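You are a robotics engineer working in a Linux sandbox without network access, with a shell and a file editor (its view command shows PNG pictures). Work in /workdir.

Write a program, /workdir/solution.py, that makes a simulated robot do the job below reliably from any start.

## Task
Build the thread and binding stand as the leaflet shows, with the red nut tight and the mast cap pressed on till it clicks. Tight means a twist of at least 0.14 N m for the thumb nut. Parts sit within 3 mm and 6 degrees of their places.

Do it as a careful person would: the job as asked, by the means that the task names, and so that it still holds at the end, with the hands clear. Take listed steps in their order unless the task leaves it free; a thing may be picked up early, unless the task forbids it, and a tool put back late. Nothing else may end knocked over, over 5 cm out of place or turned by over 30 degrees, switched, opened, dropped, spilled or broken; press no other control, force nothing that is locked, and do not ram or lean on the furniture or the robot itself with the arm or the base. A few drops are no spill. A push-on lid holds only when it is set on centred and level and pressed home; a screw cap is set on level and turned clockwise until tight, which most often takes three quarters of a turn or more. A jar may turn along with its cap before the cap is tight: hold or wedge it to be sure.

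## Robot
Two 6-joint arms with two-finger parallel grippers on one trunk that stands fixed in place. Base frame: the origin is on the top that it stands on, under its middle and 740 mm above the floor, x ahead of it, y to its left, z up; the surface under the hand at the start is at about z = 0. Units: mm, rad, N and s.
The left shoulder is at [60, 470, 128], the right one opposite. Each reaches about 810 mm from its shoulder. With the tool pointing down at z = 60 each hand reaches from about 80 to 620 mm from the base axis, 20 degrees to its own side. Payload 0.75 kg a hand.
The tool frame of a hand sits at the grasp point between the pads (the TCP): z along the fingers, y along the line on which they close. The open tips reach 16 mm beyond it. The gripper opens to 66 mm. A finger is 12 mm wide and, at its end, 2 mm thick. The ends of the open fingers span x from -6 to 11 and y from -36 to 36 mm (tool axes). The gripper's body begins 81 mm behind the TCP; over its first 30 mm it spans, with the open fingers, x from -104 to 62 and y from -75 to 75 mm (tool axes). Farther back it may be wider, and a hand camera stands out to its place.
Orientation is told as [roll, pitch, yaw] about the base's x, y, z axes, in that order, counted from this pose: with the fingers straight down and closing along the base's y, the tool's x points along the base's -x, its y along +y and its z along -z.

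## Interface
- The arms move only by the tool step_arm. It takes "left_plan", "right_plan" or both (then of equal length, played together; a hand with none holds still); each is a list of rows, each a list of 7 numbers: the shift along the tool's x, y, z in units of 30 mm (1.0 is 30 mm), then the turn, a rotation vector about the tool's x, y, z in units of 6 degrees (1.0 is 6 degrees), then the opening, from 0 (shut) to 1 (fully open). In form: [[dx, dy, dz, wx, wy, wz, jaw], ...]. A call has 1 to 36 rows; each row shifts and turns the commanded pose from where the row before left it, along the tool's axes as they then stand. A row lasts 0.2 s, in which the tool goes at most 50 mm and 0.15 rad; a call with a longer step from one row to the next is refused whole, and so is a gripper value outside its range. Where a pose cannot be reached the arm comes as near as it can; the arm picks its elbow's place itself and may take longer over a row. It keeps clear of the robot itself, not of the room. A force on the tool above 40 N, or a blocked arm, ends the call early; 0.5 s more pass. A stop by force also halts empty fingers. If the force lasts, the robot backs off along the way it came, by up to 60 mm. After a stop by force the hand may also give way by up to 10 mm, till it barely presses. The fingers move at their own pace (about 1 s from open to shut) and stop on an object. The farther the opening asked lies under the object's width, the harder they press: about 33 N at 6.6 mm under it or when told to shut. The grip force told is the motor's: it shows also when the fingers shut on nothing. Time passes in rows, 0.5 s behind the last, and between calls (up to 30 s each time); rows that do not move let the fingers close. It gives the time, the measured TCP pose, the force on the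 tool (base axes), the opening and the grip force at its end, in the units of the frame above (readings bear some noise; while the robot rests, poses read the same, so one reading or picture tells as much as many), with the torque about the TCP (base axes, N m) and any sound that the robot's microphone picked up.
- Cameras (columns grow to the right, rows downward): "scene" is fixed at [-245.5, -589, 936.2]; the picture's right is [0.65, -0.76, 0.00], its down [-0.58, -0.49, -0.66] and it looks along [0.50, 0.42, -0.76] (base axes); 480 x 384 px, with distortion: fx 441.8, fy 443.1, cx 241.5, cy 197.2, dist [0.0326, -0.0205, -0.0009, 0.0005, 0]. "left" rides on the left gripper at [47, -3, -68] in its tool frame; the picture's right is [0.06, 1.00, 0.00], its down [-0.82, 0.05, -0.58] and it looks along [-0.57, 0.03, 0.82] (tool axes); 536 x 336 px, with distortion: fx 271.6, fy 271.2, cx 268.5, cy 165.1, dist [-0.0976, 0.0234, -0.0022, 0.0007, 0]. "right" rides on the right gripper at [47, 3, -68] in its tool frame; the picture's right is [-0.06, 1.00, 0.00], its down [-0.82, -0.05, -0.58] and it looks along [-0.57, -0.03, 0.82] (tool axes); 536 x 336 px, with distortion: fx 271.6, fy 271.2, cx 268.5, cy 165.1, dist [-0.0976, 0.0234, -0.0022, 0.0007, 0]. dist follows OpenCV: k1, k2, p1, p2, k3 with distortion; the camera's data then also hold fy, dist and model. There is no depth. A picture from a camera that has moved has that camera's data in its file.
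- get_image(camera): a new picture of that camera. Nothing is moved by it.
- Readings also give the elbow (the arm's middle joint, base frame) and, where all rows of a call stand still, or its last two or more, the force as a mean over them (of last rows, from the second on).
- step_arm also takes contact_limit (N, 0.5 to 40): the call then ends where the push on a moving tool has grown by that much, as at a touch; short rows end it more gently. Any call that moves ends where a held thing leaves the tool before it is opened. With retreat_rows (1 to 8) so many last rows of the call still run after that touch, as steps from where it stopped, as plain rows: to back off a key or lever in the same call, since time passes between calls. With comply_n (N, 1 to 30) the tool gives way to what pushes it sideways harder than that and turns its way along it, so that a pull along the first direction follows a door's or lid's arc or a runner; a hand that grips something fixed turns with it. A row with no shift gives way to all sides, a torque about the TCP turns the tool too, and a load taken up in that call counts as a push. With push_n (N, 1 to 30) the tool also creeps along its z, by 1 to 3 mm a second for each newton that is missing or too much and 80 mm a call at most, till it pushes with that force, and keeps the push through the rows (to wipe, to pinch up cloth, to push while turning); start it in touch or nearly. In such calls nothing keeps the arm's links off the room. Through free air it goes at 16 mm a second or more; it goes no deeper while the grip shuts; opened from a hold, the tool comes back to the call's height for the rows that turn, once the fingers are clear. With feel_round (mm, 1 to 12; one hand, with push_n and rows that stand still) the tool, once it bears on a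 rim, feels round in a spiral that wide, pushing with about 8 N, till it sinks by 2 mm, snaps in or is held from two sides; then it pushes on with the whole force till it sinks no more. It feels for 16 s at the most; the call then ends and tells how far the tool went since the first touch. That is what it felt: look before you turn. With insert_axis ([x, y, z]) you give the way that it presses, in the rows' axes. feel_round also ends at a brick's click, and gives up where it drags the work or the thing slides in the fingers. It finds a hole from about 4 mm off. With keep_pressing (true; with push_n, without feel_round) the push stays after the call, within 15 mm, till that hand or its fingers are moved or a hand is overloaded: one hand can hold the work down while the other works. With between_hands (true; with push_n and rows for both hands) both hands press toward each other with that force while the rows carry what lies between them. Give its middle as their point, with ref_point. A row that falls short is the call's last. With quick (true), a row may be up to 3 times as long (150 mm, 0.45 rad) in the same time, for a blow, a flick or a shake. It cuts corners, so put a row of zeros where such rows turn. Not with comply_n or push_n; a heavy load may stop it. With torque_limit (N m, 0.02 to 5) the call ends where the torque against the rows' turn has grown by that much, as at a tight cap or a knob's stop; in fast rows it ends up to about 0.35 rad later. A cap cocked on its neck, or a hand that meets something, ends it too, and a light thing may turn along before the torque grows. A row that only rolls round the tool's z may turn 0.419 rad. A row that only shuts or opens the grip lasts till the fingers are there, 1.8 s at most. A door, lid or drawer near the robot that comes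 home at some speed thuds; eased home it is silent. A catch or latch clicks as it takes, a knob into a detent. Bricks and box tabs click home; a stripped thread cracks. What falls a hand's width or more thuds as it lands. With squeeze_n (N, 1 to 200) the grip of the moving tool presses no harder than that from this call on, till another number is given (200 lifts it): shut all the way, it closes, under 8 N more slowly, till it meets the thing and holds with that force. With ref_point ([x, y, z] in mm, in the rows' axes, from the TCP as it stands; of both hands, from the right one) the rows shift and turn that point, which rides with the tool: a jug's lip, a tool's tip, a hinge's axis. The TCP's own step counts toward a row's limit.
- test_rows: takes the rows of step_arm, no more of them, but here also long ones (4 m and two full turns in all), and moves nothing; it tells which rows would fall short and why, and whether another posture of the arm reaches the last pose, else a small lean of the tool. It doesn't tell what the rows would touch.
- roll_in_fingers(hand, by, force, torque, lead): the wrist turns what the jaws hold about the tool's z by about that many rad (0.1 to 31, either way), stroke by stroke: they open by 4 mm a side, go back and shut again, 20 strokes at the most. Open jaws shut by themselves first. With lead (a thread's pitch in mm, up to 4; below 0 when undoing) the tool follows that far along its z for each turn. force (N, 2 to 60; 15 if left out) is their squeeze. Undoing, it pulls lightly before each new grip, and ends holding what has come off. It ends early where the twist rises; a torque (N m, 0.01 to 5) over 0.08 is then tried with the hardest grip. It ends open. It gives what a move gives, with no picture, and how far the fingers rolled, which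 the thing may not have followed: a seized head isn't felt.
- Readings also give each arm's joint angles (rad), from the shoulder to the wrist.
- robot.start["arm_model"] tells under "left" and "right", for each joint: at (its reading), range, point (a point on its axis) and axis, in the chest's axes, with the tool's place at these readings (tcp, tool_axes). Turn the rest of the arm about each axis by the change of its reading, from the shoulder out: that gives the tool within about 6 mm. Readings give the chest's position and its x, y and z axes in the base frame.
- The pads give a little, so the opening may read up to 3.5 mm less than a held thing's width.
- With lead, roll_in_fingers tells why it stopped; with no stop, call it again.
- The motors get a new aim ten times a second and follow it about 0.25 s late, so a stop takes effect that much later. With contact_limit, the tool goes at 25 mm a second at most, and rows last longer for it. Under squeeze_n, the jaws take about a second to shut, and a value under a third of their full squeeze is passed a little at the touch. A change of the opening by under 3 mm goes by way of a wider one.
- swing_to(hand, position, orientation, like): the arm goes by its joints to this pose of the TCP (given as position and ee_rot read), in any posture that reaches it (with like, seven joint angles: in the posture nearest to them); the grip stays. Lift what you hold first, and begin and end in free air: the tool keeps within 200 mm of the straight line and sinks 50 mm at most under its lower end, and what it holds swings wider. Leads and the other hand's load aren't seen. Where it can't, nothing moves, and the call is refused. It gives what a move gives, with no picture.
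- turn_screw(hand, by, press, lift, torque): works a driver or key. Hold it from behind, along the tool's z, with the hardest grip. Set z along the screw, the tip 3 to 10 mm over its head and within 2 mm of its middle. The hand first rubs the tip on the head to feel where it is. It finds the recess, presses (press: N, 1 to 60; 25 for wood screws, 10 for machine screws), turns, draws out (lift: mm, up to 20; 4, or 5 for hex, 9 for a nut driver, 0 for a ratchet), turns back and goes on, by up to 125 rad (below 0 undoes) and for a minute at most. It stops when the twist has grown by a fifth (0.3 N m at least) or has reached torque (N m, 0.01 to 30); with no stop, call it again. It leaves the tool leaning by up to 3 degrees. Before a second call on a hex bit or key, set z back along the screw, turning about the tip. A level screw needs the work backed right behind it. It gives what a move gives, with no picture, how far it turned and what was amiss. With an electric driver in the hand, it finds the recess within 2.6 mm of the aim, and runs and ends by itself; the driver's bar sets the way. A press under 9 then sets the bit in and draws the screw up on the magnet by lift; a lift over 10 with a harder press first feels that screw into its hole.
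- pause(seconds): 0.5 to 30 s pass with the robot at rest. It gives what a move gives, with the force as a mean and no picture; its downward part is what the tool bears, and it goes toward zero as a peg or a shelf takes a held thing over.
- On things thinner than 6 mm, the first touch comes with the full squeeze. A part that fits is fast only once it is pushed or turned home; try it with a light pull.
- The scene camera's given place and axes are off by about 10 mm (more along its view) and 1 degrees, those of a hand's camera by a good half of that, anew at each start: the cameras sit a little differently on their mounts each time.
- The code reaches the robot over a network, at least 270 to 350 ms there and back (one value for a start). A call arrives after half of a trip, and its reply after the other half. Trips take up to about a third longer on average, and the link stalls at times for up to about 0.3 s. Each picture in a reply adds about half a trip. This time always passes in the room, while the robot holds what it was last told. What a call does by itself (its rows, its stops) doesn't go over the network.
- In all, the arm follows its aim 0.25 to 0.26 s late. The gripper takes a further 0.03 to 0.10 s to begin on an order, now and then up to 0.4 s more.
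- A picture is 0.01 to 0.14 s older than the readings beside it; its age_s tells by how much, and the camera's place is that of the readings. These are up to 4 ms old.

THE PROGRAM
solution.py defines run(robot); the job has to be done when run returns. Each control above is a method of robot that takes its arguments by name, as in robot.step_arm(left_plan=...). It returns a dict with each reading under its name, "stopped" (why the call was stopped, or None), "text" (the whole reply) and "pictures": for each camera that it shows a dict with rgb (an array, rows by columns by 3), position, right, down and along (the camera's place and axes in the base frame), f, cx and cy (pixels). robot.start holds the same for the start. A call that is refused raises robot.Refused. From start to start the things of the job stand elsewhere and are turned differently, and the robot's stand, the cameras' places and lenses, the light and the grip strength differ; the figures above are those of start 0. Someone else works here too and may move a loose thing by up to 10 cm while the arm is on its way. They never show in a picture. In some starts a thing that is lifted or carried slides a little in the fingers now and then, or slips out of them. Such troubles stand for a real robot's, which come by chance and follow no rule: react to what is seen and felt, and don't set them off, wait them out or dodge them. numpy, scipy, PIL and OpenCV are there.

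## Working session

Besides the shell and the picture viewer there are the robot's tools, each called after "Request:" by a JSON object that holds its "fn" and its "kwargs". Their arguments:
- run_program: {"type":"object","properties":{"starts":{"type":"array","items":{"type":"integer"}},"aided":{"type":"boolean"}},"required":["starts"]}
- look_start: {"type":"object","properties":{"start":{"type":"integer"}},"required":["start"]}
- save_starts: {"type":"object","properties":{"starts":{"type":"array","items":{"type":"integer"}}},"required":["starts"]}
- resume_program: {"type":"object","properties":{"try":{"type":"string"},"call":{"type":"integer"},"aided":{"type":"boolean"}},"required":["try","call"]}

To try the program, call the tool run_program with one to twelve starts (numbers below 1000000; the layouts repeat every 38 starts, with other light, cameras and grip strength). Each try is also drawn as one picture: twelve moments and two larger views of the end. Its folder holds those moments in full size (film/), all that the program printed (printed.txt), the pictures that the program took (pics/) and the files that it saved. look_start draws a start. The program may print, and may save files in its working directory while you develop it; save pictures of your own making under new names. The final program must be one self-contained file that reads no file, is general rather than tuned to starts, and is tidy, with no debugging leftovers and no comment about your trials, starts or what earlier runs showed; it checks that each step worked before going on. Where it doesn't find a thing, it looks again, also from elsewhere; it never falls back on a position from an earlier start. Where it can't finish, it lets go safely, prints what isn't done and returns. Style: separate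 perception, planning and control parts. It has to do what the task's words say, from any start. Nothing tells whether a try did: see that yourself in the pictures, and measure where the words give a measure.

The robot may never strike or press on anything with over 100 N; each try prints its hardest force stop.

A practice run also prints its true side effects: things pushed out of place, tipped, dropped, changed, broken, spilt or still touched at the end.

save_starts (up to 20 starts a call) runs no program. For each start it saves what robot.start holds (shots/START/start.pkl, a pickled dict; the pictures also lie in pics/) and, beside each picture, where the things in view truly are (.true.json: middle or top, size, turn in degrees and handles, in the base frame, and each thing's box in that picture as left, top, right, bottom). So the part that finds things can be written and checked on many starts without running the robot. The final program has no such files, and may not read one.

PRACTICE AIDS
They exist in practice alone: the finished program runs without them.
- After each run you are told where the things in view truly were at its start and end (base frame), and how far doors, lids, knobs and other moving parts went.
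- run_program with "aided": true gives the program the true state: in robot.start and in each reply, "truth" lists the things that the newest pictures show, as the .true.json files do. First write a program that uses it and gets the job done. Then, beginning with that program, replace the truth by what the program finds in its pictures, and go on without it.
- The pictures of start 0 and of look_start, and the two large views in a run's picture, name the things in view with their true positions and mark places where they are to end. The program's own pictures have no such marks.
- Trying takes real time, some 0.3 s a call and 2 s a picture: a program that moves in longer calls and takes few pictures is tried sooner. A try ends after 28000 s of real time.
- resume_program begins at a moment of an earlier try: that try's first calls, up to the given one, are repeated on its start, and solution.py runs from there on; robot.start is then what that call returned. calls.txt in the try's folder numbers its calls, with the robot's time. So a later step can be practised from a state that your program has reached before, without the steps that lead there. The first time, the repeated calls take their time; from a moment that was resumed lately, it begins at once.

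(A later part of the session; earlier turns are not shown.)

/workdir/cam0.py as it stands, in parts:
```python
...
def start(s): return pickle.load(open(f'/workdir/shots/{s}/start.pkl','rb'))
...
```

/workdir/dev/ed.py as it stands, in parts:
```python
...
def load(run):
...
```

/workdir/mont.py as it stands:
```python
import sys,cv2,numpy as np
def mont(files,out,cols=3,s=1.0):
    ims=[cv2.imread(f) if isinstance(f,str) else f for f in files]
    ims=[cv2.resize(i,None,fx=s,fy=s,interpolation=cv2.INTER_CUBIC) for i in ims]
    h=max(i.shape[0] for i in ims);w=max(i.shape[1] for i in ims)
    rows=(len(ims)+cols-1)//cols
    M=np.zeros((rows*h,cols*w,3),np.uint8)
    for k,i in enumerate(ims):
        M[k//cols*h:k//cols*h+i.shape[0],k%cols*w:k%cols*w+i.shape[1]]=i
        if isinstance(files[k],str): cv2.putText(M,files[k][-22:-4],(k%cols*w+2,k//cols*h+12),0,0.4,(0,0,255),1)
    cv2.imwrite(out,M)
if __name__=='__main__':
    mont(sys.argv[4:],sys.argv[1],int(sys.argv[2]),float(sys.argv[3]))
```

```bash
mkdir -p /workdir/src /workdir/exp && cd /workdir && cat > src/10_basics.py <<'E'
import math

import cv2
import numpy as np
from scipy.spatial.transform import Rotation

# ======================================================================================
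# Geometry and kinematics (mm and rad; poses are 4 x 4 matrices in the base frame)
# ======================================================================================

UP = np.array([0.0, 0.0, 1.0])
TOOL_DOWN = np.diag([-1.0, 1.0, -1.0])


def turn(vector):
    return cv2.Rodrigues(np.asarray(vector, float))[0]


def turn_vector(rotation):
    return Rotation.from_matrix(rotation).as_rotvec()


def about(axis, angle):
    """Rotation matrices about a coordinate axis (0, 1 or 2) for any array of angles."""
    angle = np.asarray(angle, float)
    i, j = (axis + 1) % 3, (axis + 2) % 3
    out = np.zeros(angle.shape + (3, 3))
    out[..., axis, axis] = 1
    out[..., i, i] = out[..., j, j] = np.cos(angle)
    out[..., j, i] = np.sin(angle)
    out[..., i, j] = -out[..., j, i]
    return out


def pose(position=(0, 0, 0), rotation=np.eye(3)):
    position = np.asarray(position, float)
    out = np.zeros(np.broadcast_shapes(position.shape[:-1], rotation.shape[:-2]) + (4, 4))
    out[..., :3, :3], out[..., :3, 3], out[..., 3, 3] = rotation, position, 1
    return out


def inverse(frame):
    return np.linalg.inv(frame)


def shifted(frame, shift):
    out = frame.copy()
    out[..., :3, 3] += shift
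    return out


def to_world(frame, points):
    return np.asarray(points, float) @ frame[:3, :3].T + frame[:3, 3]


def to_local(frame, points):
    return (points - frame[:3, 3]) @ frame[:3, :3]


def skew(v):
    return np.array([[0, -v[2], v[1]], [v[2], 0, -v[0]], [-v[1], v[0], 0]])


def norm(vectors):
    return np.linalg.norm(vectors, axis=-1)


def wrap(angle, period=2 * np.pi):
    return (angle + period / 2) % period - period / 2


def yaw_of(frame):
    return math.atan2(frame[1, 0] - frame[0, 1], frame[0, 0] + frame[1, 1])


def tilt_of(frame):
    return math.acos(np.clip(frame[2, 2], -1, 1))


def tool_rotation(heading, lean=0.0):
    """Fingers down and closing across the heading; a positive lean points them forward."""
    return about(2, heading) @ about(1, -np.asarray(lean)) @ TOOL_DOWN


def blend(start, end, steps):
    """Poses along the straight line from start (left out) to end."""
    share = np.arange(1, steps + 1)[:, None] / steps
    vector = turn_vector(start[:3, :3].T @ end[:3, :3])
    return pose(start[:3, 3] + share * (end[:3, 3] - start[:3, 3]),
                start[:3, :3] @ Rotation.from_rotvec(share * vector).as_matrix())


def gap_between(start, end):
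    """Distance and angle between two poses."""
    return norm(end[:3, 3] - start[:3, 3]), norm(turn_vector(start[:3, :3].T @ end[:3, :3]))


UPPER_ARM = np.array([59.55, 0.0, 300.0])
FOREARM = 300.0
HAND = 199.75
JOINT_LOW = np.array([-3.0, -1.75, 0.33, -2.9, 0.22, -2.95])
JOINT_HIGH = np.array([3.0, 1.17, 3.0, 2.9, 2.12, 2.95])
JOINT_AXES = (2, 1, 1, 2, 1, 2)


def link_frames(shoulder, joints):
    """Poses of the six links and of the TCP, for one posture or many."""
    joints = np.asarray(joints, float)
    offsets = (shoulder, (0, 0, 0), UPPER_ARM, (0, 0, FOREARM), (0, 0, 0), (0, 0, 0))
    frames = [np.eye(4)]
    for i, axis in enumerate(JOINT_AXES):
        frames.append(frames[-1] @ pose(offsets[i], about(axis, joints[..., i])))
    frames.append(frames[-1] @ pose((0, 0, HAND)))
    return np.stack(frames[1:], axis=-3)


def forward(shoulder, joints):
    return link_frames(shoulder, joints)[..., 6, :, :]


def solve_joints(shoulder, tool):
    """Elbow-up joint angles for one tool pose or many; NaN where the arm is too short."""
    wrist = tool[..., :3, 3] - HAND * tool[..., :3, 2] - shoulder
    waist = np.arctan2(wrist[..., 1], wrist[..., 0])
    upper, crank = norm(UPPER_ARM), math.atan2(UPPER_ARM[0], UPPER_ARM[2])
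    cosine = (norm(wrist) ** 2 - upper ** 2 - FOREARM ** 2) / (2 * upper * FOREARM)
    bend = np.arccos(np.where(np.abs(cosine) <= 1, cosine, np.nan))
    lift = (np.arctan2(norm(wrist[..., :2]), wrist[..., 2]) - crank
            - np.arctan2(FOREARM * np.sin(bend), upper + FOREARM * np.cos(bend)))
    rest = np.swapaxes(about(2, waist) @ about(1, lift + bend + crank), -1, -2) @ tool[..., :3, :3]
    return np.stack([waist, lift, bend + crank, np.arctan2(rest[..., 1, 2], rest[..., 0, 2]),
                     np.arccos(np.clip(rest[..., 2, 2], -1, 1)),
                     np.arctan2(rest[..., 2, 1], -rest[..., 2, 0])], axis=-1)


def joint_room(joints):
    """How far postures stay inside the joint ranges; below zero outside or out of reach."""
    return np.nan_to_num(np.minimum(joints - JOINT_LOW, JOINT_HIGH - joints), nan=-1).min(axis=-1)


def joint_twists(frames):
    """Twist (shift of the origin, turn) of everything behind each joint, per rad: 6 x 6."""
    axes = np.array([frames[i, :3, axis] for i, axis in enumerate(JOINT_AXES)])
    return np.hstack([np.cross(frames[:6, :3, 3], axes), axes]).T


LINK_MASSES = ((1, 0.8, (42, 0, 214)), (2, 0.32, (0, 0, 105)), (3, 0.41, (0, 0, -50)),
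               (4, 0.12, (0, 0, 45)), (5, 0.65, (-12, 0, 85)))


def gravity_torques(frames):
    """Torque of the arm's weight on each joint, in N m."""
    twists = joint_twists(frames)
    torques = np.zeros(6)
    for link, mass, centre in LINK_MASSES:
        rise = twists[2] + np.cross(twists[3:].T, to_world(frames[link], centre))[:, 2]
        torques[:link + 1] -= 9.81e-3 * mass * rise[:link + 1]
    return torques
E
cat > exp/mini.py <<'E'

import pickle, time
np.set_printoptions(precision=2,suppress=True,linewidth=200)
SH={'left':np.array([60,470,128.]),'right':np.array([60,-470,128.])}
def rd(r,h): return pose(r[h+'_position'],Rotation.from_euler('xyz',r[h+'_ee_rot']).as_matrix()@TOOL_DOWN)
class M:
    def __init__(s,robot):
        s.r=robot; s.last=robot.start; s.log=[robot.start]; s.aim={h:rd(s.last,h) for h in SH}; s.jaw={h:1. for h in SH}
    def go(s,step=40,ang=.14,still=0,kw={},**goal):
        n=1
        for h,g in goal.items():
            if g.ndim==1:
                q0=solve_joints(SH[h],s.aim[h]); P=forward(SH[h],q0+np.linspace(0,1,21)[:,None]*(g-q0)); G=np.array([gap_between(a,b) for a,b in zip(P,P[1:])]).max(0)*20
            else: G=gap_between(s.aim[h],g)
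            n=max(n,int(np.ceil(G[0]/step)),int(np.ceil(G[1]/ang)))
        plans={}
        for h,g in goal.items():
            if g.ndim==1: q0=solve_joints(SH[h],s.aim[h]); P=forward(SH[h],q0+np.linspace(0,1,n+1)[1:,None]*(g-q0))
            else: P=blend(s.aim[h],g,n)
            rows=[]
            for T in P:
                D=inverse(s.aim[h])@T; s.aim[h]=T
                rows.append([float(v) for v in (*D[:3,3]/30,*turn_vector(D[:3,:3])/np.radians(6),s.jaw[h])])
            plans[h+'_plan']=rows+[[0]*6+[s.jaw[h]]]*still
        for i in range(0,n+still,36):
            s.last=s.r.step_arm(**{k:v[i:i+36] for k,v in plans.items()},**kw); s.last['aim']=dict(s.aim); s.log.append(s.last)
        return s.last
    def pic(s,c): s.log.append(s.r.get_image(camera=c))
    def save(s): pickle.dump(s.log,open('log.pkl','wb'))
def polar(h,a,r,z,lean=0,dy=0):
    g=-np.sign(SH[h][1]); a=g*np.radians(a); return pose([60+r*np.cos(a),SH[h][1]+r*np.sin(a),z],tool_rotation(a+g*np.radians(dy),lean))
def leave(m):
    G={};H={}
    for h in SH:
        T=m.aim[h]; d=T[:3,3]-SH[h]; d[2]=0; r=norm(d); 
        G[h]=shifted(T,-d/r*max(15,r-450)); G[h][2,3]=max(T[2,3],285)
        a=math.atan2(d[1],d[0]); H[h]=pose(SH[h]+d/r*280+[0,0,320-128],tool_rotation(a,-.1))
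    m.go(**G); m.go(**H)
E
cat > exp/survey.py <<'E'
def run(robot):
    m=M(robot); leave(m)
    def both(*a):
        m.go(**{h:solve_joints(SH[h],polar(h,*a)) for h in SH}); m.pic('left'); m.pic('right')
    for v in((55,300,320,-.2,0),(55,290,300,0,45),(55,290,300,-.1,-45),(60,340,310,-.55,0),(95,240,320,-.45,0),(60,220,320,-.45,0),(25,220,320,-.45,0),(-15,240,320,-.35,0)):
        both(*v)
    m.pic('scene')
    for j in(.6,.25):
        m.jaw={h:j for h in SH}; m.go(still=4,**m.aim); m.pic('left'); m.pic('right')
    m.jaw={h:1. for h in SH}
    for v in((0,360,320,-.15,0),(30,380,320,-.05,0),(55,330,320,.1,0)): both(*v)
    m.save()
E
cat src/10_basics.py exp/mini.py exp/survey.py > solution.py; python - <<'E'
exec(open('/workdir/solution.py').read())
import pickle
S=pickle.load(open('/workdir/shots/0/start.pkl','rb'))
for h in SH:
    q=solve_joints(SH[h],rd(S,h)); print(q,S[h+'_joint angles'],forward(SH[h],q)-rd(S,h),gravity_torques(link_frames(SH[h],q)))
for v in((55,300,320,-.2,0),(55,290,300,0,45),(55,290,300,-.1,-45),(60,340,310,-.55,0),(95,240,320,-.45,0),(60,220,320,-.45,0),(25,220,320,-.45,0),(-15,240,320,-.35,0),(0,360,320,-.15,0),(30,380,320,-.05,0),(55,330,320,.1,0)):
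    print(v,solve_joints(SH['left'],polar('left',*v)))
E
```

```text
[-0.94  0.47  0.95  0.    1.74 -0.94] [0.942, 0.468, 0.0, 0.956, 0.0, 1.735, 0.937] [[ 0. -0.  0.  0.]
 [ 0. -0. -0.  0.]
 [-0. -0.  0.  0.]
 [ 0.  0.  0.  0.]] [ 0.    7.43  3.6  -0.06  0.04  0.  ]
[ 0.   -0.07  1.72 -0.    1.51  0.  ] [0.003, -0.066, 0.0, 1.717, -0.002, 1.506, 0.002] [[ 0.  0. -0. -0.]
 [-0. -0.  0.  0.]
 [ 0.  0.  0.  0.]
 [ 0.  0.  0.  0.]] [ 0.    4.46  3.66  0.    0.07 -0.  ]
(55, 300, 320, -0.2, 0) [-0.96 -0.02  1.3   0.    2.06 -0.  ]
(55, 290, 300, 0, 45) [-0.96 -0.2   1.55  0.    1.79  0.79]
(55, 290, 300, -0.1, -45) [-0.91 -0.16  1.51 -0.07  1.86 -0.76]
(60, 340, 310, -0.55, 0) [-1.05  0.35  0.92 -0.    2.43 -0.  ]
(95, 240, 320, -0.45, 0) [-1.66 -0.08  1.42 -0.    2.25  0.  ]
(60, 220, 320, -0.45, 0) [-1.05 -0.15  1.5   0.    2.24  0.  ]
(25, 220, 320, -0.45, 0) [-0.44 -0.15  1.5  -0.    2.24 -0.  ]
(-15, 240, 320, -0.35, 0) [ 0.26 -0.14  1.46 -0.    2.17 -0.  ]
(0, 360, 320, -0.15, 0) [0.   0.17 1.05 0.   2.07 0.  ]
(30, 380, 320, -0.05, 0) [-0.52  0.17  1.04  0.    1.98 -0.  ]
(55, 330, 320, 0.1, 0) [-0.96 -0.12  1.4  -0.    1.76 -0.  ]
```

```bash
cd /workdir && sed -i 's/(60,340,310,-.55,0),(95,240,320,-.45,0),(60,220,320,-.45,0),(25,220,320,-.45,0),(-15,240,320,-.35,0)/(60,310,270,-.35,0),(100,210,310,-.36,0),(65,200,310,-.38,0),(25,200,310,-.38,0),(-20,210,310,-.36,0)/' exp/survey.py && cat src/10_basics.py exp/mini.py exp/survey.py > solution.py; python - <<'E'
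exec(open('/workdir/solution.py').read())
for v in((60,310,270,-.35,0),(100,210,310,-.36,0),(65,200,310,-.38,0),(25,200,310,-.38,0),(-20,210,310,-.36,0)):
    print(v,solve_joints(SH['left'],polar('left',*v)))
E
```

```text
(60, 310, 270, -0.35, 0) [-1.05  0.07  1.38  0.    2.04  0.  ]
(100, 210, 310, -0.36, 0) [-1.75 -0.24  1.6   0.    2.14 -0.  ]
(65, 200, 310, -0.38, 0) [-1.13 -0.26  1.62  0.    2.16 -0.  ]
(25, 200, 310, -0.38, 0) [-0.44 -0.26  1.62  0.    2.16  0.  ]
(-20, 210, 310, -0.36, 0) [ 0.35 -0.24  1.6   0.    2.14  0.  ]
```

Request:
{"fn": "run_program", "kwargs": {"starts": [2,3,6,9,10,13,14,20,24,30,34,37]}}

```text
start 2: the program ran to its end; ended at 45 s after 42 calls; force stops 0; side effects: none; picture: runs/008_start2/film.png
truly, at the start (base frame, mm): spool pin middle [416.0, 168.0, 56.0], turned -81.0 degrees; cone plate middle [252.0, 376.0, 8.0], turned 148.0 degrees; foam ring middle [149.0, 168.0, 5.0], turned 73.0 degrees; cone holder middle [152.0, -1.0, 21.0], turned -169.0 degrees; blue thread cone middle [76.0, 325.0, 60.0], turned 92.0 degrees; spool pin middle [423.0, 120.0, 56.0], turned -81.0 degrees; cone plate middle [415.0, 346.0, 8.0], turned -6.0 degrees; foam ring middle [91.0, 75.0, 5.0], turned -90.0 degrees; cone holder middle [141.0, -138.0, 21.0], turned 27.0 degrees; yellow thread cone middle [507.0, 526.0, 60.0], turned -157.0 degrees; felt brake ring middle [407.0, -450.0, 4.0], turned 35.0 degrees; reel disc middle [281.0, -239.0, 8.0], turned -91.0 degrees; reel disc middle [438.0, -217.0, 8.0], turned -2.0 degrees; small binding roll middle [226.0, -461.0, 11.0], turned -132.0 degrees; brass collar middle [340.0, -404.0, 6.0], turned -13.0 degrees; square mast middle [409.0, 215.0, 129.0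], turned -81.0 degrees
truly, at the end (base frame, mm): spool pin middle [416.0, 168.0, 56.0], turned -81.0 degrees; cone plate middle [252.0, 376.0, 8.0], turned 148.0 degrees; foam ring middle [149.0, 168.0, 5.0], turned 73.0 degrees; cone holder middle [152.0, -1.0, 21.0], turned -169.0 degrees; blue thread cone middle [76.0, 325.0, 60.0], turned 92.0 degrees; spool pin middle [423.0, 120.0, 56.0], turned -81.0 degrees; cone plate middle [415.0, 346.0, 8.0], turned -6.0 degrees; foam ring middle [91.0, 75.0, 5.0], turned -90.0 degrees; cone holder middle [141.0, -138.0, 21.0], turned 27.0 degrees; yellow thread cone middle [507.0, 526.0, 60.0], turned -157.0 degrees; felt brake ring middle [407.0, -450.0, 4.0], turned 35.0 degrees; reel disc middle [281.0, -239.0, 8.0], turned -91.0 degrees; reel disc middle [438.0, -217.0, 8.0], turned -2.0 degrees; small binding roll middle [226.0, -461.0, 11.0], turned -132.0 degrees; brass collar middle [340.0, -404.0, 6.0], turned -13.0 degrees; square mast middle [409.0, 215.0, 129.0], turned -81.0 degrees

start 3: the program ran to its end; ended at 43 s after 42 calls; force stops 0; side effects: none; picture: runs/008_start3/film.png
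truly, at the start (base frame, mm): spool pin middle [450.0, -39.0, 56.0], turned -87.0 degrees; cone plate middle [323.0, 114.0, 8.0], turned -87.0 degrees; foam ring middle [220.0, 273.0, 5.0], turned 176.0 degrees; cone holder middle [190.0, -460.0, 21.0], turned -42.0 degrees; blue thread cone middle [344.0, 299.0, 60.0], turned -100.0 degrees; spool pin middle [452.0, -87.0, 56.0], turned -87.0 degrees; cone plate middle [451.0, 160.0, 8.0], turned -104.0 degrees; foam ring middle [203.0, -49.0, 5.0], turned 122.0 degrees; cone holder middle [523.0, -240.0, 21.0], turned -92.0 degrees; yellow thread cone middle [566.0, 78.0, 60.0], turned 160.0 degrees; felt brake ring middle [456.0, -705.0, 4.0], turned 139.0 degrees; reel disc middle [303.0, -440.0, 8.0], turned -88.0 degrees; reel disc middle [485.0, -465.0, 8.0], turned -88.0 degrees; small binding roll middle [329.0, -660.0, 11.0], turned 46.0 degrees; brass collar middle [491.0, -574.0, 6.0], turned -129.0 degrees; square mast middle [447.0, 9.0, 129.0], turned -87.0 degrees
truly, at the end (base frame, mm): spool pin middle [450.0, -39.0, 56.0], turned -87.0 degrees; cone plate middle [323.0, 114.0, 8.0], turned -87.0 degrees; foam ring middle [220.0, 273.0, 5.0], turned 176.0 degrees; cone holder middle [190.0, -460.0, 21.0], turned -42.0 degrees; blue thread cone middle [344.0, 299.0, 60.0], turned -100.0 degrees; spool pin middle [452.0, -87.0, 56.0], turned -87.0 degrees; cone plate middle [451.0, 160.0, 8.0], turned -104.0 degrees; foam ring middle [203.0, -49.0, 5.0], turned 122.0 degrees; cone holder middle [523.0, -240.0, 21.0], turned -92.0 degrees; yellow thread cone middle [566.0, 78.0, 60.0], turned 160.0 degrees; felt brake ring middle [456.0, -705.0, 4.0], turned 139.0 degrees; reel disc middle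 [303.0, -440.0, 8.0], turned -88.0 degrees; reel disc middle [485.0, -465.0, 8.0], turned -88.0 degrees; small binding roll middle [329.0, -660.0, 11.0], turned 46.0 degrees; brass collar middle [491.0, -574.0, 6.0], turned -129.0 degrees; square mast middle [447.0, 9.0, 129.0], turned -87.0 degrees

start 6: the program ran to its end; ended at 43 s after 42 calls; force stops 0; side effects: none; picture: runs/008_start6/film.png
truly, at the start (base frame, mm): spool pin middle [531.0, 33.0, 56.0], turned -95.0 degrees; cone plate middle [353.0, 268.0, 8.0], turned 159.0 degrees; foam ring middle [104.0, 151.0, 5.0], turned 61.0 degrees; cone holder middle [505.0, -74.0, 21.0], turned 82.0 degrees; blue thread cone middle [378.0, 415.0, 60.0], turned 11.0 degrees; spool pin middle [526.0, -15.0, 56.0], turned -95.0 degrees; cone plate middle [557.0, 206.0, 8.0], turned -1.0 degrees; foam ring middle [213.0, 56.0, 5.0], turned -171.0 degrees; cone holder middle [223.0, -42.0, 21.0], turned 109.0 degrees; yellow thread cone middle [488.0, 322.0, 60.0], turned 111.0 degrees; felt brake ring middle [235.0, -499.0, 4.0], turned 107.0 degrees; reel disc middle [346.0, -390.0, 8.0], turned -93.0 degrees; reel disc middle [495.0, -395.0, 8.0], turned -90.0 degrees; small binding roll middle [417.0, -535.0, 11.0], turned -106.0 degrees; brass collar middle [479.0, -277.0, 6.0], turned -158.0 degrees; square mast middle [535.0, 80.0, 129.0], turned -95.0 degrees
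truly, at the end (base frame, mm): spool pin middle [531.0, 33.0, 56.0], turned -95.0 degrees; cone plate middle [353.0, 268.0, 8.0], turned 159.0 degrees; foam ring middle [104.0, 151.0, 5.0], turned 61.0 degrees; cone holder middle [505.0, -74.0, 21.0], turned 82.0 degrees; blue thread cone middle [378.0, 415.0, 60.0], turned 11.0 degrees; spool pin middle [526.0, -15.0, 56.0], turned -95.0 degrees; cone plate middle [557.0, 206.0, 8.0], turned -1.0 degrees; foam ring middle [213.0, 56.0, 5.0], turned -171.0 degrees; cone holder middle [223.0, -42.0, 21.0], turned 109.0 degrees; yellow thread cone middle [488.0, 322.0, 60.0], turned 111.0 degrees; felt brake ring middle [235.0, -499.0, 4.0], turned 107.0 degrees; reel disc middle [346.0, -390.0, 8.0], turned -93.0 degrees; reel disc middle [495.0, -395.0, 8.0], turned -90.0 degrees; small binding roll middle [417.0, -535.0, 11.0], turned -106.0 degrees; brass collar middle [479.0, -277.0, 6.0], turned -158.0 degrees; square mast middle [535.0, 80.0, 129.0], turned -95.0 degrees

start 9: the program ran to its end; ended at 48 s after 42 calls; force stops 0; side effects: none; picture: runs/008_start9/film.png
truly, at the start (base frame, mm): spool pin middle [475.0, 245.0, 56.0], turned -90.0 degrees; cone plate middle [332.0, 387.0, 8.0], turned -176.0 degrees; foam ring middle [85.0, 167.0, 5.0], turned -144.0 degrees; cone holder middle [224.0, 364.0, 21.0], turned 167.0 degrees; blue thread cone middle [604.0, 226.0, 60.0], turned -169.0 degrees; spool pin middle [475.0, 197.0, 56.0], turned -90.0 degrees; cone plate middle [448.0, 393.0, 8.0], turned -83.0 degrees; foam ring middle [91.0, -53.0, 5.0], turned -170.0 degrees; cone holder middle [128.0, 18.0, 21.0], turned -5.0 degrees; yellow thread cone middle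 [496.0, 561.0, 60.0], turned -5.0 degrees; reel disc middle [288.0, -221.0, 8.0], turned -97.0 degrees; reel disc middle [448.0, -232.0, 8.0], turned -98.0 degrees; small binding roll middle [376.0, -374.0, 11.0], turned 171.0 degrees; brass collar middle [542.0, 44.0, 6.0], turned 179.0 degrees; square mast middle [475.0, 293.0, 129.0], turned -90.0 degrees; guide arm middle [452.0, 78.0, 6.0], turned -99.0 degrees
truly, at the end (base frame, mm): spool pin middle [475.0, 245.0, 56.0], turned -90.0 degrees; cone plate middle [332.0, 387.0, 8.0], turned -176.0 degrees; foam ring middle [85.0, 167.0, 5.0], turned -144.0 degrees; cone holder middle [224.0, 364.0, 21.0], turned 167.0 degrees; blue thread cone middle [604.0, 226.0, 60.0], turned -169.0 degrees; spool pin middle [475.0, 197.0, 56.0], turned -90.0 degrees; cone plate middle [448.0, 393.0, 8.0], turned -83.0 degrees; foam ring middle [91.0, -53.0, 5.0], turned -170.0 degrees; cone holder middle [128.0, 18.0, 21.0], turned -5.0 degrees; yellow thread cone middle [496.0, 561.0, 60.0], turned -5.0 degrees; felt brake ring middle [493.0, -361.0, 4.0], turned -25.0 degrees; reel disc middle [288.0, -221.0, 8.0], turned -97.0 degrees; reel disc middle [448.0, -232.0, 8.0], turned -98.0 degrees; small binding roll middle [376.0, -374.0, 11.0], turned 171.0 degrees; brass collar middle [542.0, 44.0, 6.0], turned 179.0 degrees; square mast middle [475.0, 293.0, 129.0], turned -90.0 degrees

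start 10: the program ran to its end; ended at 42 s after 42 calls; force stops 0; side effects: none; picture: runs/008_start10/film.png
truly, at the start (base frame, mm): spool pin middle [460.0, 39.0, 56.0], turned -59.0 degrees; cone plate middle [163.0, 213.0, 8.0], turned -9.0 degrees; foam ring middle [144.0, 17.0, 5.0], turned -117.0 degrees; cone holder middle [159.0, -164.0, 21.0], turned 98.0 degrees; blue thread cone middle [350.0, 243.0, 60.0], turned 118.0 degrees; spool pin middle [484.0, -2.0, 56.0], turned -59.0 degrees; cone plate middle [517.0, 222.0, 8.0], turned 119.0 degrees; foam ring middle [104.0, -93.0, 5.0], turned 106.0 degrees; cone holder middle [488.0, -94.0, 21.0], turned -145.0 degrees; yellow thread cone middle [332.0, 373.0, 60.0], turned -20.0 degrees; felt brake ring middle [463.0, -442.0, 4.0], turned -142.0 degrees; reel disc middle [217.0, -419.0, 8.0], turned -86.0 degrees; reel disc middle [434.0, -286.0, 8.0], turned -87.0 degrees; small binding roll middle [-6.0, -236.0, 11.0], turned -150.0 degrees; brass collar middle [182.0, -246.0, 6.0], turned 32.0 degrees; square mast middle [435.0, 80.0, 129.0], turned -59.0 degrees
truly, at the end (base frame, mm): spool pin middle [460.0, 39.0, 56.0], turned -59.0 degrees; cone plate middle [163.0, 213.0, 8.0], turned -9.0 degrees; foam ring middle [144.0, 17.0, 5.0], turned -117.0 degrees; cone holder middle [159.0, -164.0, 21.0], turned 98.0 degrees; blue thread cone middle [350.0, 243.0, 60.0], turned 118.0 degrees; spool pin middle [484.0, -2.0, 56.0], turned -59.0 degrees; cone plate middle [517.0, 222.0, 8.0], turned 119.0 degrees; foam ring middle [104.0, -93.0, 5.0], turned 106.0 degrees; cone holder middle [488.0, -94.0, 21.0], turned -145.0 degrees; yellow thread cone middle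 [332.0, 373.0, 60.0], turned -20.0 degrees; felt brake ring middle [463.0, -442.0, 4.0], turned -142.0 degrees; reel disc middle [217.0, -419.0, 8.0], turned -86.0 degrees; reel disc middle [434.0, -286.0, 8.0], turned -87.0 degrees; small binding roll middle [-6.0, -236.0, 11.0], turned -150.0 degrees; brass collar middle [182.0, -246.0, 6.0], turned 32.0 degrees; square mast middle [435.0, 80.0, 129.0], turned -59.0 degrees

start 13: the program ran to its end; ended at 47 s after 42 calls; force stops 0; side effects: none; picture: runs/008_start13/film.png
truly, at the start (base frame, mm): spool pin middle [487.0, 261.0, 56.0], turned -78.0 degrees; cone plate middle [644.0, 464.0, 8.0], turned 108.0 degrees; foam ring middle [123.0, 221.0, 5.0], turned -150.0 degrees; cone holder middle [492.0, -71.0, 21.0], turned 18.0 degrees; blue thread cone middle [246.0, 529.0, 60.0], turned 39.0 degrees; spool pin middle [497.0, 214.0, 56.0], turned -78.0 degrees; cone plate middle [410.0, 421.0, 8.0], turned -83.0 degrees; foam ring middle [218.0, 163.0, 5.0], turned 18.0 degrees; cone holder middle [149.0, -77.0, 21.0], turned 83.0 degrees; yellow thread cone middle [227.0, 382.0, 60.0], turned -3.0 degrees; felt brake ring middle [417.0, -351.0, 4.0], turned 112.0 degrees; reel disc middle [172.0, -263.0, 8.0], turned -69.0 degrees; reel disc middle [454.0, -187.0, 8.0], turned 93.0 degrees; small binding roll middle [514.0, -410.0, 11.0], turned -178.0 degrees; brass collar middle [497.0, 139.0, 6.0], turned 47.0 degrees; square mast middle [478.0, 308.0, 129.0], turned -78.0 degrees
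truly, at the end (base frame, mm): spool pin middle [487.0, 261.0, 56.0], turned -78.0 degrees; cone plate middle [644.0, 464.0, 8.0], turned 108.0 degrees; foam ring middle [123.0, 221.0, 5.0], turned -150.0 degrees; cone holder middle [492.0, -71.0, 21.0], turned 18.0 degrees; blue thread cone middle [246.0, 529.0, 60.0], turned 39.0 degrees; spool pin middle [497.0, 214.0, 56.0], turned -78.0 degrees; cone plate middle [410.0, 421.0, 8.0], turned -83.0 degrees; foam ring middle [218.0, 163.0, 5.0], turned 18.0 degrees; cone holder middle [149.0, -77.0, 21.0], turned 83.0 degrees; yellow thread cone middle [227.0, 382.0, 60.0], turned -3.0 degrees; felt brake ring middle [417.0, -351.0, 4.0], turned 112.0 degrees; reel disc middle [172.0, -263.0, 8.0], turned -69.0 degrees; reel disc middle [454.0, -187.0, 8.0], turned 93.0 degrees; small binding roll middle [514.0, -410.0, 11.0], turned -178.0 degrees; brass collar middle [497.0, 139.0, 6.0], turned 47.0 degrees; square mast middle [478.0, 308.0, 129.0], turned -78.0 degrees

start 14: the program ran to its end; ended at 46 s after 42 calls; force stops 0; side effects: none; picture: runs/008_start14/film.png
truly, at the start (base frame, mm): spool pin middle [497.0, 155.0, 56.0], turned -112.0 degrees; cone plate middle [395.0, 350.0, 8.0], turned -155.0 degrees; foam ring middle [224.0, 61.0, 5.0], turned 21.0 degrees; cone holder middle [205.0, -34.0, 21.0], turned -162.0 degrees; blue thread cone middle [248.0, 279.0, 60.0], turned 134.0 degrees; spool pin middle [479.0, 111.0, 56.0], turned -112.0 degrees; cone plate middle [659.0, 309.0, 8.0], turned -17.0 degrees; foam ring middle [149.0, -143.0, 5.0], turned -175.0 degrees; cone holder middle [161.0, -289.0, 21.0], turned 138.0 degrees; yellow thread cone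 middle [367.0, 483.0, 60.0], turned -144.0 degrees; felt brake ring middle [433.0, -495.0, 4.0], turned 102.0 degrees; reel disc middle [348.0, -277.0, 8.0], turned -88.0 degrees; reel disc middle [495.0, -295.0, 8.0], turned -90.0 degrees; small binding roll middle [244.0, -482.0, 11.0], turned -56.0 degrees; brass collar middle [381.0, -433.0, 6.0], turned -167.0 degrees; square mast middle [515.0, 200.0, 129.0], turned -112.0 degrees
truly, at the end (base frame, mm): spool pin middle [497.0, 155.0, 56.0], turned -112.0 degrees; cone plate middle [395.0, 350.0, 8.0], turned -155.0 degrees; foam ring middle [224.0, 61.0, 5.0], turned 21.0 degrees; cone holder middle [205.0, -34.0, 21.0], turned -162.0 degrees; blue thread cone middle [248.0, 279.0, 60.0], turned 134.0 degrees; spool pin middle [479.0, 111.0, 56.0], turned -112.0 degrees; cone plate middle [659.0, 309.0, 8.0], turned -17.0 degrees; foam ring middle [149.0, -143.0, 5.0], turned -175.0 degrees; cone holder middle [161.0, -289.0, 21.0], turned 138.0 degrees; yellow thread cone middle [367.0, 483.0, 60.0], turned -144.0 degrees; felt brake ring middle [433.0, -495.0, 4.0], turned 102.0 degrees; reel disc middle [348.0, -277.0, 8.0], turned -88.0 degrees; reel disc middle [495.0, -295.0, 8.0], turned -90.0 degrees; small binding roll middle [244.0, -482.0, 11.0], turned -56.0 degrees; brass collar middle [381.0, -433.0, 6.0], turned -167.0 degrees; square mast middle [515.0, 200.0, 129.0], turned -112.0 degrees

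start 20: the program ran to its end; ended at 43 s after 42 calls; force stops 0; side effects: none; picture: runs/008_start20/film.png
truly, at the start (base frame, mm): spool pin middle [471.0, 53.0, 56.0], turned -80.0 degrees; cone plate middle [171.0, 217.0, 8.0], turned -5.0 degrees; foam ring middle [269.0, 163.0, 5.0], turned 98.0 degrees; cone holder middle [208.0, -197.0, 21.0], turned 150.0 degrees; blue thread cone middle [166.0, 360.0, 60.0], turned 27.0 degrees; spool pin middle [479.0, 6.0, 56.0], turned -80.0 degrees; cone plate middle [425.0, 262.0, 8.0], turned -156.0 degrees; foam ring middle [197.0, -69.0, 5.0], turned -86.0 degrees; cone holder middle [119.0, -60.0, 21.0], turned 133.0 degrees; yellow thread cone middle [565.0, 278.0, 60.0], turned -135.0 degrees; felt brake ring middle [223.0, -447.0, 4.0], turned -158.0 degrees; reel disc middle [362.0, -381.0, 8.0], turned -95.0 degrees; reel disc middle [548.0, -518.0, 8.0], turned 146.0 degrees; small binding roll middle [269.0, -552.0, 11.0], turned 10.0 degrees; brass collar middle [529.0, -356.0, 6.0], turned -69.0 degrees; square mast middle [462.0, 100.0, 129.0], turned -80.0 degrees
truly, at the end (base frame, mm): spool pin middle [471.0, 53.0, 56.0], turned -80.0 degrees; cone plate middle [171.0, 217.0, 8.0], turned -5.0 degrees; foam ring middle [269.0, 163.0, 5.0], turned 98.0 degrees; cone holder middle [208.0, -197.0, 21.0], turned 150.0 degrees; blue thread cone middle [166.0, 360.0, 60.0], turned 27.0 degrees; spool pin middle [479.0, 6.0, 56.0], turned -80.0 degrees; cone plate middle [425.0, 262.0, 8.0], turned -156.0 degrees; foam ring middle [197.0, -69.0, 5.0], turned -86.0 degrees; cone holder middle [119.0, -60.0, 21.0], turned 133.0 degrees; yellow thread cone middle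 [565.0, 278.0, 60.0], turned -135.0 degrees; felt brake ring middle [223.0, -447.0, 4.0], turned -158.0 degrees; reel disc middle [362.0, -381.0, 8.0], turned -95.0 degrees; reel disc middle [548.0, -518.0, 8.0], turned 146.0 degrees; small binding roll middle [269.0, -552.0, 11.0], turned 10.0 degrees; brass collar middle [529.0, -356.0, 6.0], turned -69.0 degrees; square mast middle [462.0, 100.0, 129.0], turned -80.0 degrees

start 24: the program ran to its end; ended at 43 s after 42 calls; force stops 0; side effects: none; picture: runs/008_start24/film.png
truly, at the start (base frame, mm): spool pin middle [480.0, -52.0, 56.0], turned -92.0 degrees; cone plate middle [347.0, 200.0, 8.0], turned -88.0 degrees; foam ring middle [135.0, -28.0, 5.0], turned -82.0 degrees; cone holder middle [219.0, -425.0, 21.0], turned 35.0 degrees; blue thread cone middle [355.0, 309.0, 60.0], turned 91.0 degrees; spool pin middle [478.0, -100.0, 56.0], turned -92.0 degrees; cone plate middle [509.0, 98.0, 8.0], turned -79.0 degrees; foam ring middle [226.0, 112.0, 5.0], turned -153.0 degrees; cone holder middle [150.0, 98.0, 21.0], turned 132.0 degrees; yellow thread cone middle [154.0, 293.0, 60.0], turned -36.0 degrees; felt brake ring middle [531.0, -576.0, 4.0], turned 157.0 degrees; reel disc middle [331.0, -407.0, 8.0], turned -86.0 degrees; reel disc middle [494.0, -343.0, 8.0], turned -103.0 degrees; small binding roll middle [311.0, -616.0, 11.0], turned 111.0 degrees; brass collar middle [213.0, -202.0, 6.0], turned 33.0 degrees; square mast middle [481.0, -4.0, 129.0], turned -92.0 degrees
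truly, at the end (base frame, mm): spool pin middle [480.0, -52.0, 56.0], turned -92.0 degrees; cone plate middle [347.0, 200.0, 8.0], turned -88.0 degrees; foam ring middle [135.0, -28.0, 5.0], turned -82.0 degrees; cone holder middle [219.0, -425.0, 21.0], turned 35.0 degrees; blue thread cone middle [355.0, 309.0, 60.0], turned 91.0 degrees; spool pin middle [478.0, -100.0, 56.0], turned -92.0 degrees; cone plate middle [509.0, 98.0, 8.0], turned -79.0 degrees; foam ring middle [226.0, 112.0, 5.0], turned -153.0 degrees; cone holder middle [150.0, 98.0, 21.0], turned 132.0 degrees; yellow thread cone middle [154.0, 293.0, 60.0], turned -36.0 degrees; felt brake ring middle [531.0, -576.0, 4.0], turned 157.0 degrees; reel disc middle [331.0, -407.0, 8.0], turned -86.0 degrees; reel disc middle [494.0, -343.0, 8.0], turned -103.0 degrees; small binding roll middle [311.0, -616.0, 11.0], turned 111.0 degrees; brass collar middle [213.0, -202.0, 6.0], turned 33.0 degrees; square mast middle [481.0, -4.0, 129.0], turned -92.0 degrees

start 30: the program ran to its end; ended at 43 s after 42 calls; force stops 0; side effects: none; picture: runs/008_start30/film.png
truly, at the start (base frame, mm): spool pin middle [531.0, 114.0, 56.0], turned -100.0 degrees; cone plate middle [306.0, 329.0, 8.0], turned -89.0 degrees; foam ring middle [81.0, 157.0, 5.0], turned 74.0 degrees; cone holder middle [90.0, -97.0, 21.0], turned -125.0 degrees; blue thread cone middle [300.0, 467.0, 60.0], turned -19.0 degrees; spool pin middle [523.0, 67.0, 56.0], turned -100.0 degrees; cone plate middle [572.0, 376.0, 8.0], turned -77.0 degrees; foam ring middle [198.0, 229.0, 5.0], turned -10.0 degrees; cone holder middle [167.0, -135.0, 21.0], turned -167.0 degrees; yellow thread cone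 middle [437.0, 361.0, 60.0], turned -102.0 degrees; felt brake ring middle [403.0, -411.0, 4.0], turned 39.0 degrees; reel disc middle [331.0, -291.0, 8.0], turned -98.0 degrees; reel disc middle [503.0, -233.0, 8.0], turned 85.0 degrees; small binding roll middle [280.0, -450.0, 11.0], turned -32.0 degrees; brass collar middle [208.0, -52.0, 6.0], turned -73.0 degrees; square mast middle [540.0, 162.0, 129.0], turned -100.0 degrees
truly, at the end (base frame, mm): spool pin middle [531.0, 114.0, 56.0], turned -100.0 degrees; cone plate middle [306.0, 329.0, 8.0], turned -89.0 degrees; foam ring middle [81.0, 157.0, 5.0], turned 74.0 degrees; cone holder middle [90.0, -97.0, 21.0], turned -125.0 degrees; blue thread cone middle [300.0, 467.0, 60.0], turned -19.0 degrees; spool pin middle [523.0, 67.0, 56.0], turned -100.0 degrees; cone plate middle [572.0, 376.0, 8.0], turned -77.0 degrees; foam ring middle [198.0, 229.0, 5.0], turned -10.0 degrees; cone holder middle [167.0, -135.0, 21.0], turned -167.0 degrees; yellow thread cone middle [437.0, 361.0, 60.0], turned -102.0 degrees; felt brake ring middle [403.0, -411.0, 4.0], turned 39.0 degrees; reel disc middle [331.0, -291.0, 8.0], turned -98.0 degrees; reel disc middle [503.0, -233.0, 8.0], turned 85.0 degrees; small binding roll middle [280.0, -450.0, 11.0], turned -32.0 degrees; brass collar middle [208.0, -52.0, 6.0], turned -73.0 degrees; square mast middle [540.0, 162.0, 129.0], turned -100.0 degrees

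start 34: the program ran to its end; ended at 44 s after 42 calls; force stops 0; side effects: none; picture: runs/008_start34/film.png
truly, at the start (base frame, mm): spool pin middle [402.0, -17.0, 56.0], turned -72.0 degrees; cone plate middle [249.0, 209.0, 8.0], turned 128.0 degrees; foam ring middle [96.0, 224.0, 5.0], turned -53.0 degrees; cone holder middle [140.0, 70.0, 21.0], turned 35.0 degrees; blue thread cone middle [55.0, 329.0, 60.0], turned 48.0 degrees; spool pin middle [417.0, -62.0, 56.0], turned -72.0 degrees; cone plate middle [413.0, 136.0, 8.0], turned -142.0 degrees; foam ring middle [111.0, -119.0, 5.0], turned 24.0 degrees; cone holder middle [129.0, -270.0, 21.0], turned 42.0 degrees; yellow thread cone middle [464.0, 342.0, 60.0], turned -172.0 degrees; felt brake ring middle [426.0, -561.0, 4.0], turned -77.0 degrees; reel disc middle [236.0, -433.0, 8.0], turned -97.0 degrees; reel disc middle [404.0, -399.0, 8.0], turned -86.0 degrees; small binding roll middle [277.0, -607.0, 11.0], turned -136.0 degrees; brass collar middle [350.0, -256.0, 6.0], turned -124.0 degrees; square mast middle [387.0, 29.0, 129.0], turned -72.0 degrees
truly, at the end (base frame, mm): spool pin middle [402.0, -17.0, 56.0], turned -72.0 degrees; cone plate middle [249.0, 209.0, 8.0], turned 128.0 degrees; foam ring middle [96.0, 224.0, 5.0], turned -53.0 degrees; cone holder middle [140.0, 70.0, 21.0], turned 35.0 degrees; blue thread cone middle [55.0, 329.0, 60.0], turned 48.0 degrees; spool pin middle [417.0, -62.0, 56.0], turned -72.0 degrees; cone plate middle [413.0, 136.0, 8.0], turned -142.0 degrees; foam ring middle [111.0, -119.0, 5.0], turned 24.0 degrees; cone holder middle [129.0, -270.0, 21.0], turned 42.0 degrees; yellow thread cone middle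 [464.0, 342.0, 60.0], turned -172.0 degrees; felt brake ring middle [426.0, -561.0, 4.0], turned -77.0 degrees; reel disc middle [236.0, -433.0, 8.0], turned -97.0 degrees; reel disc middle [404.0, -399.0, 8.0], turned -86.0 degrees; small binding roll middle [277.0, -607.0, 11.0], turned -136.0 degrees; brass collar middle [350.0, -256.0, 6.0], turned -124.0 degrees; square mast middle [387.0, 29.0, 129.0], turned -72.0 degrees

start 37: the program ran to its end; ended at 44 s after 42 calls; force stops 0; side effects: none; picture: runs/008_start37/film.png
truly, at the start (base frame, mm): spool pin middle [475.0, 206.0, 56.0], turned -90.0 degrees; cone plate middle [342.0, 365.0, 8.0], turned -83.0 degrees; foam ring middle [105.0, 314.0, 5.0], turned 123.0 degrees; cone holder middle [335.0, -197.0, 21.0], turned -75.0 degrees; blue thread cone middle [234.0, 513.0, 60.0], turned -112.0 degrees; spool pin middle [475.0, 158.0, 56.0], turned -90.0 degrees; cone plate middle [486.0, 353.0, 8.0], turned -79.0 degrees; foam ring middle [171.0, 72.0, 5.0], turned 122.0 degrees; cone holder middle [219.0, -126.0, 21.0], turned 140.0 degrees; yellow thread cone middle [614.0, 275.0, 60.0], turned 33.0 degrees; felt brake ring middle [483.0, -81.0, 4.0], turned 66.0 degrees; reel disc middle [261.0, -326.0, 8.0], turned -62.0 degrees; reel disc middle [495.0, -245.0, 8.0], turned -90.0 degrees; small binding roll middle [439.0, -448.0, 11.0], turned 154.0 degrees; brass collar middle [536.0, 19.0, 6.0], turned -10.0 degrees; square mast middle [475.0, 254.0, 129.0], turned -90.0 degrees
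truly, at the end (base frame, mm): spool pin middle [475.0, 206.0, 56.0], turned -90.0 degrees; cone plate middle [342.0, 365.0, 8.0], turned -83.0 degrees; foam ring middle [105.0, 314.0, 5.0], turned 123.0 degrees; cone holder middle [335.0, -197.0, 21.0], turned -75.0 degrees; blue thread cone middle [234.0, 513.0, 60.0], turned -112.0 degrees; spool pin middle [475.0, 158.0, 56.0], turned -90.0 degrees; cone plate middle [486.0, 353.0, 8.0], turned -79.0 degrees; foam ring middle [171.0, 72.0, 5.0], turned 122.0 degrees; cone holder middle [219.0, -126.0, 21.0], turned 140.0 degrees; yellow thread cone middle [614.0, 275.0, 60.0], turned 33.0 degrees; felt brake ring middle [483.0, -81.0, 4.0], turned 66.0 degrees; reel disc middle [261.0, -326.0, 8.0], turned -62.0 degrees; reel disc middle [495.0, -245.0, 8.0], turned -90.0 degrees; small binding roll middle [439.0, -448.0, 11.0], turned 154.0 degrees; brass collar middle [536.0, 19.0, 6.0], turned -10.0 degrees; square mast middle [475.0, 254.0, 129.0], turned -90.0 degrees
```

```bash
cd /workdir && python mont.py v/a.png 4 0.75 $(ls runs/008_start3/pics/*_left.png | sed -n '2,9p;12,14p') $(ls runs/008_start3/pics/*_scene.png | tail -1) $(ls runs/008_start3/pics/*_right.png | sed -n '2,9p;12,14p')
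```

```text
(no output)
```

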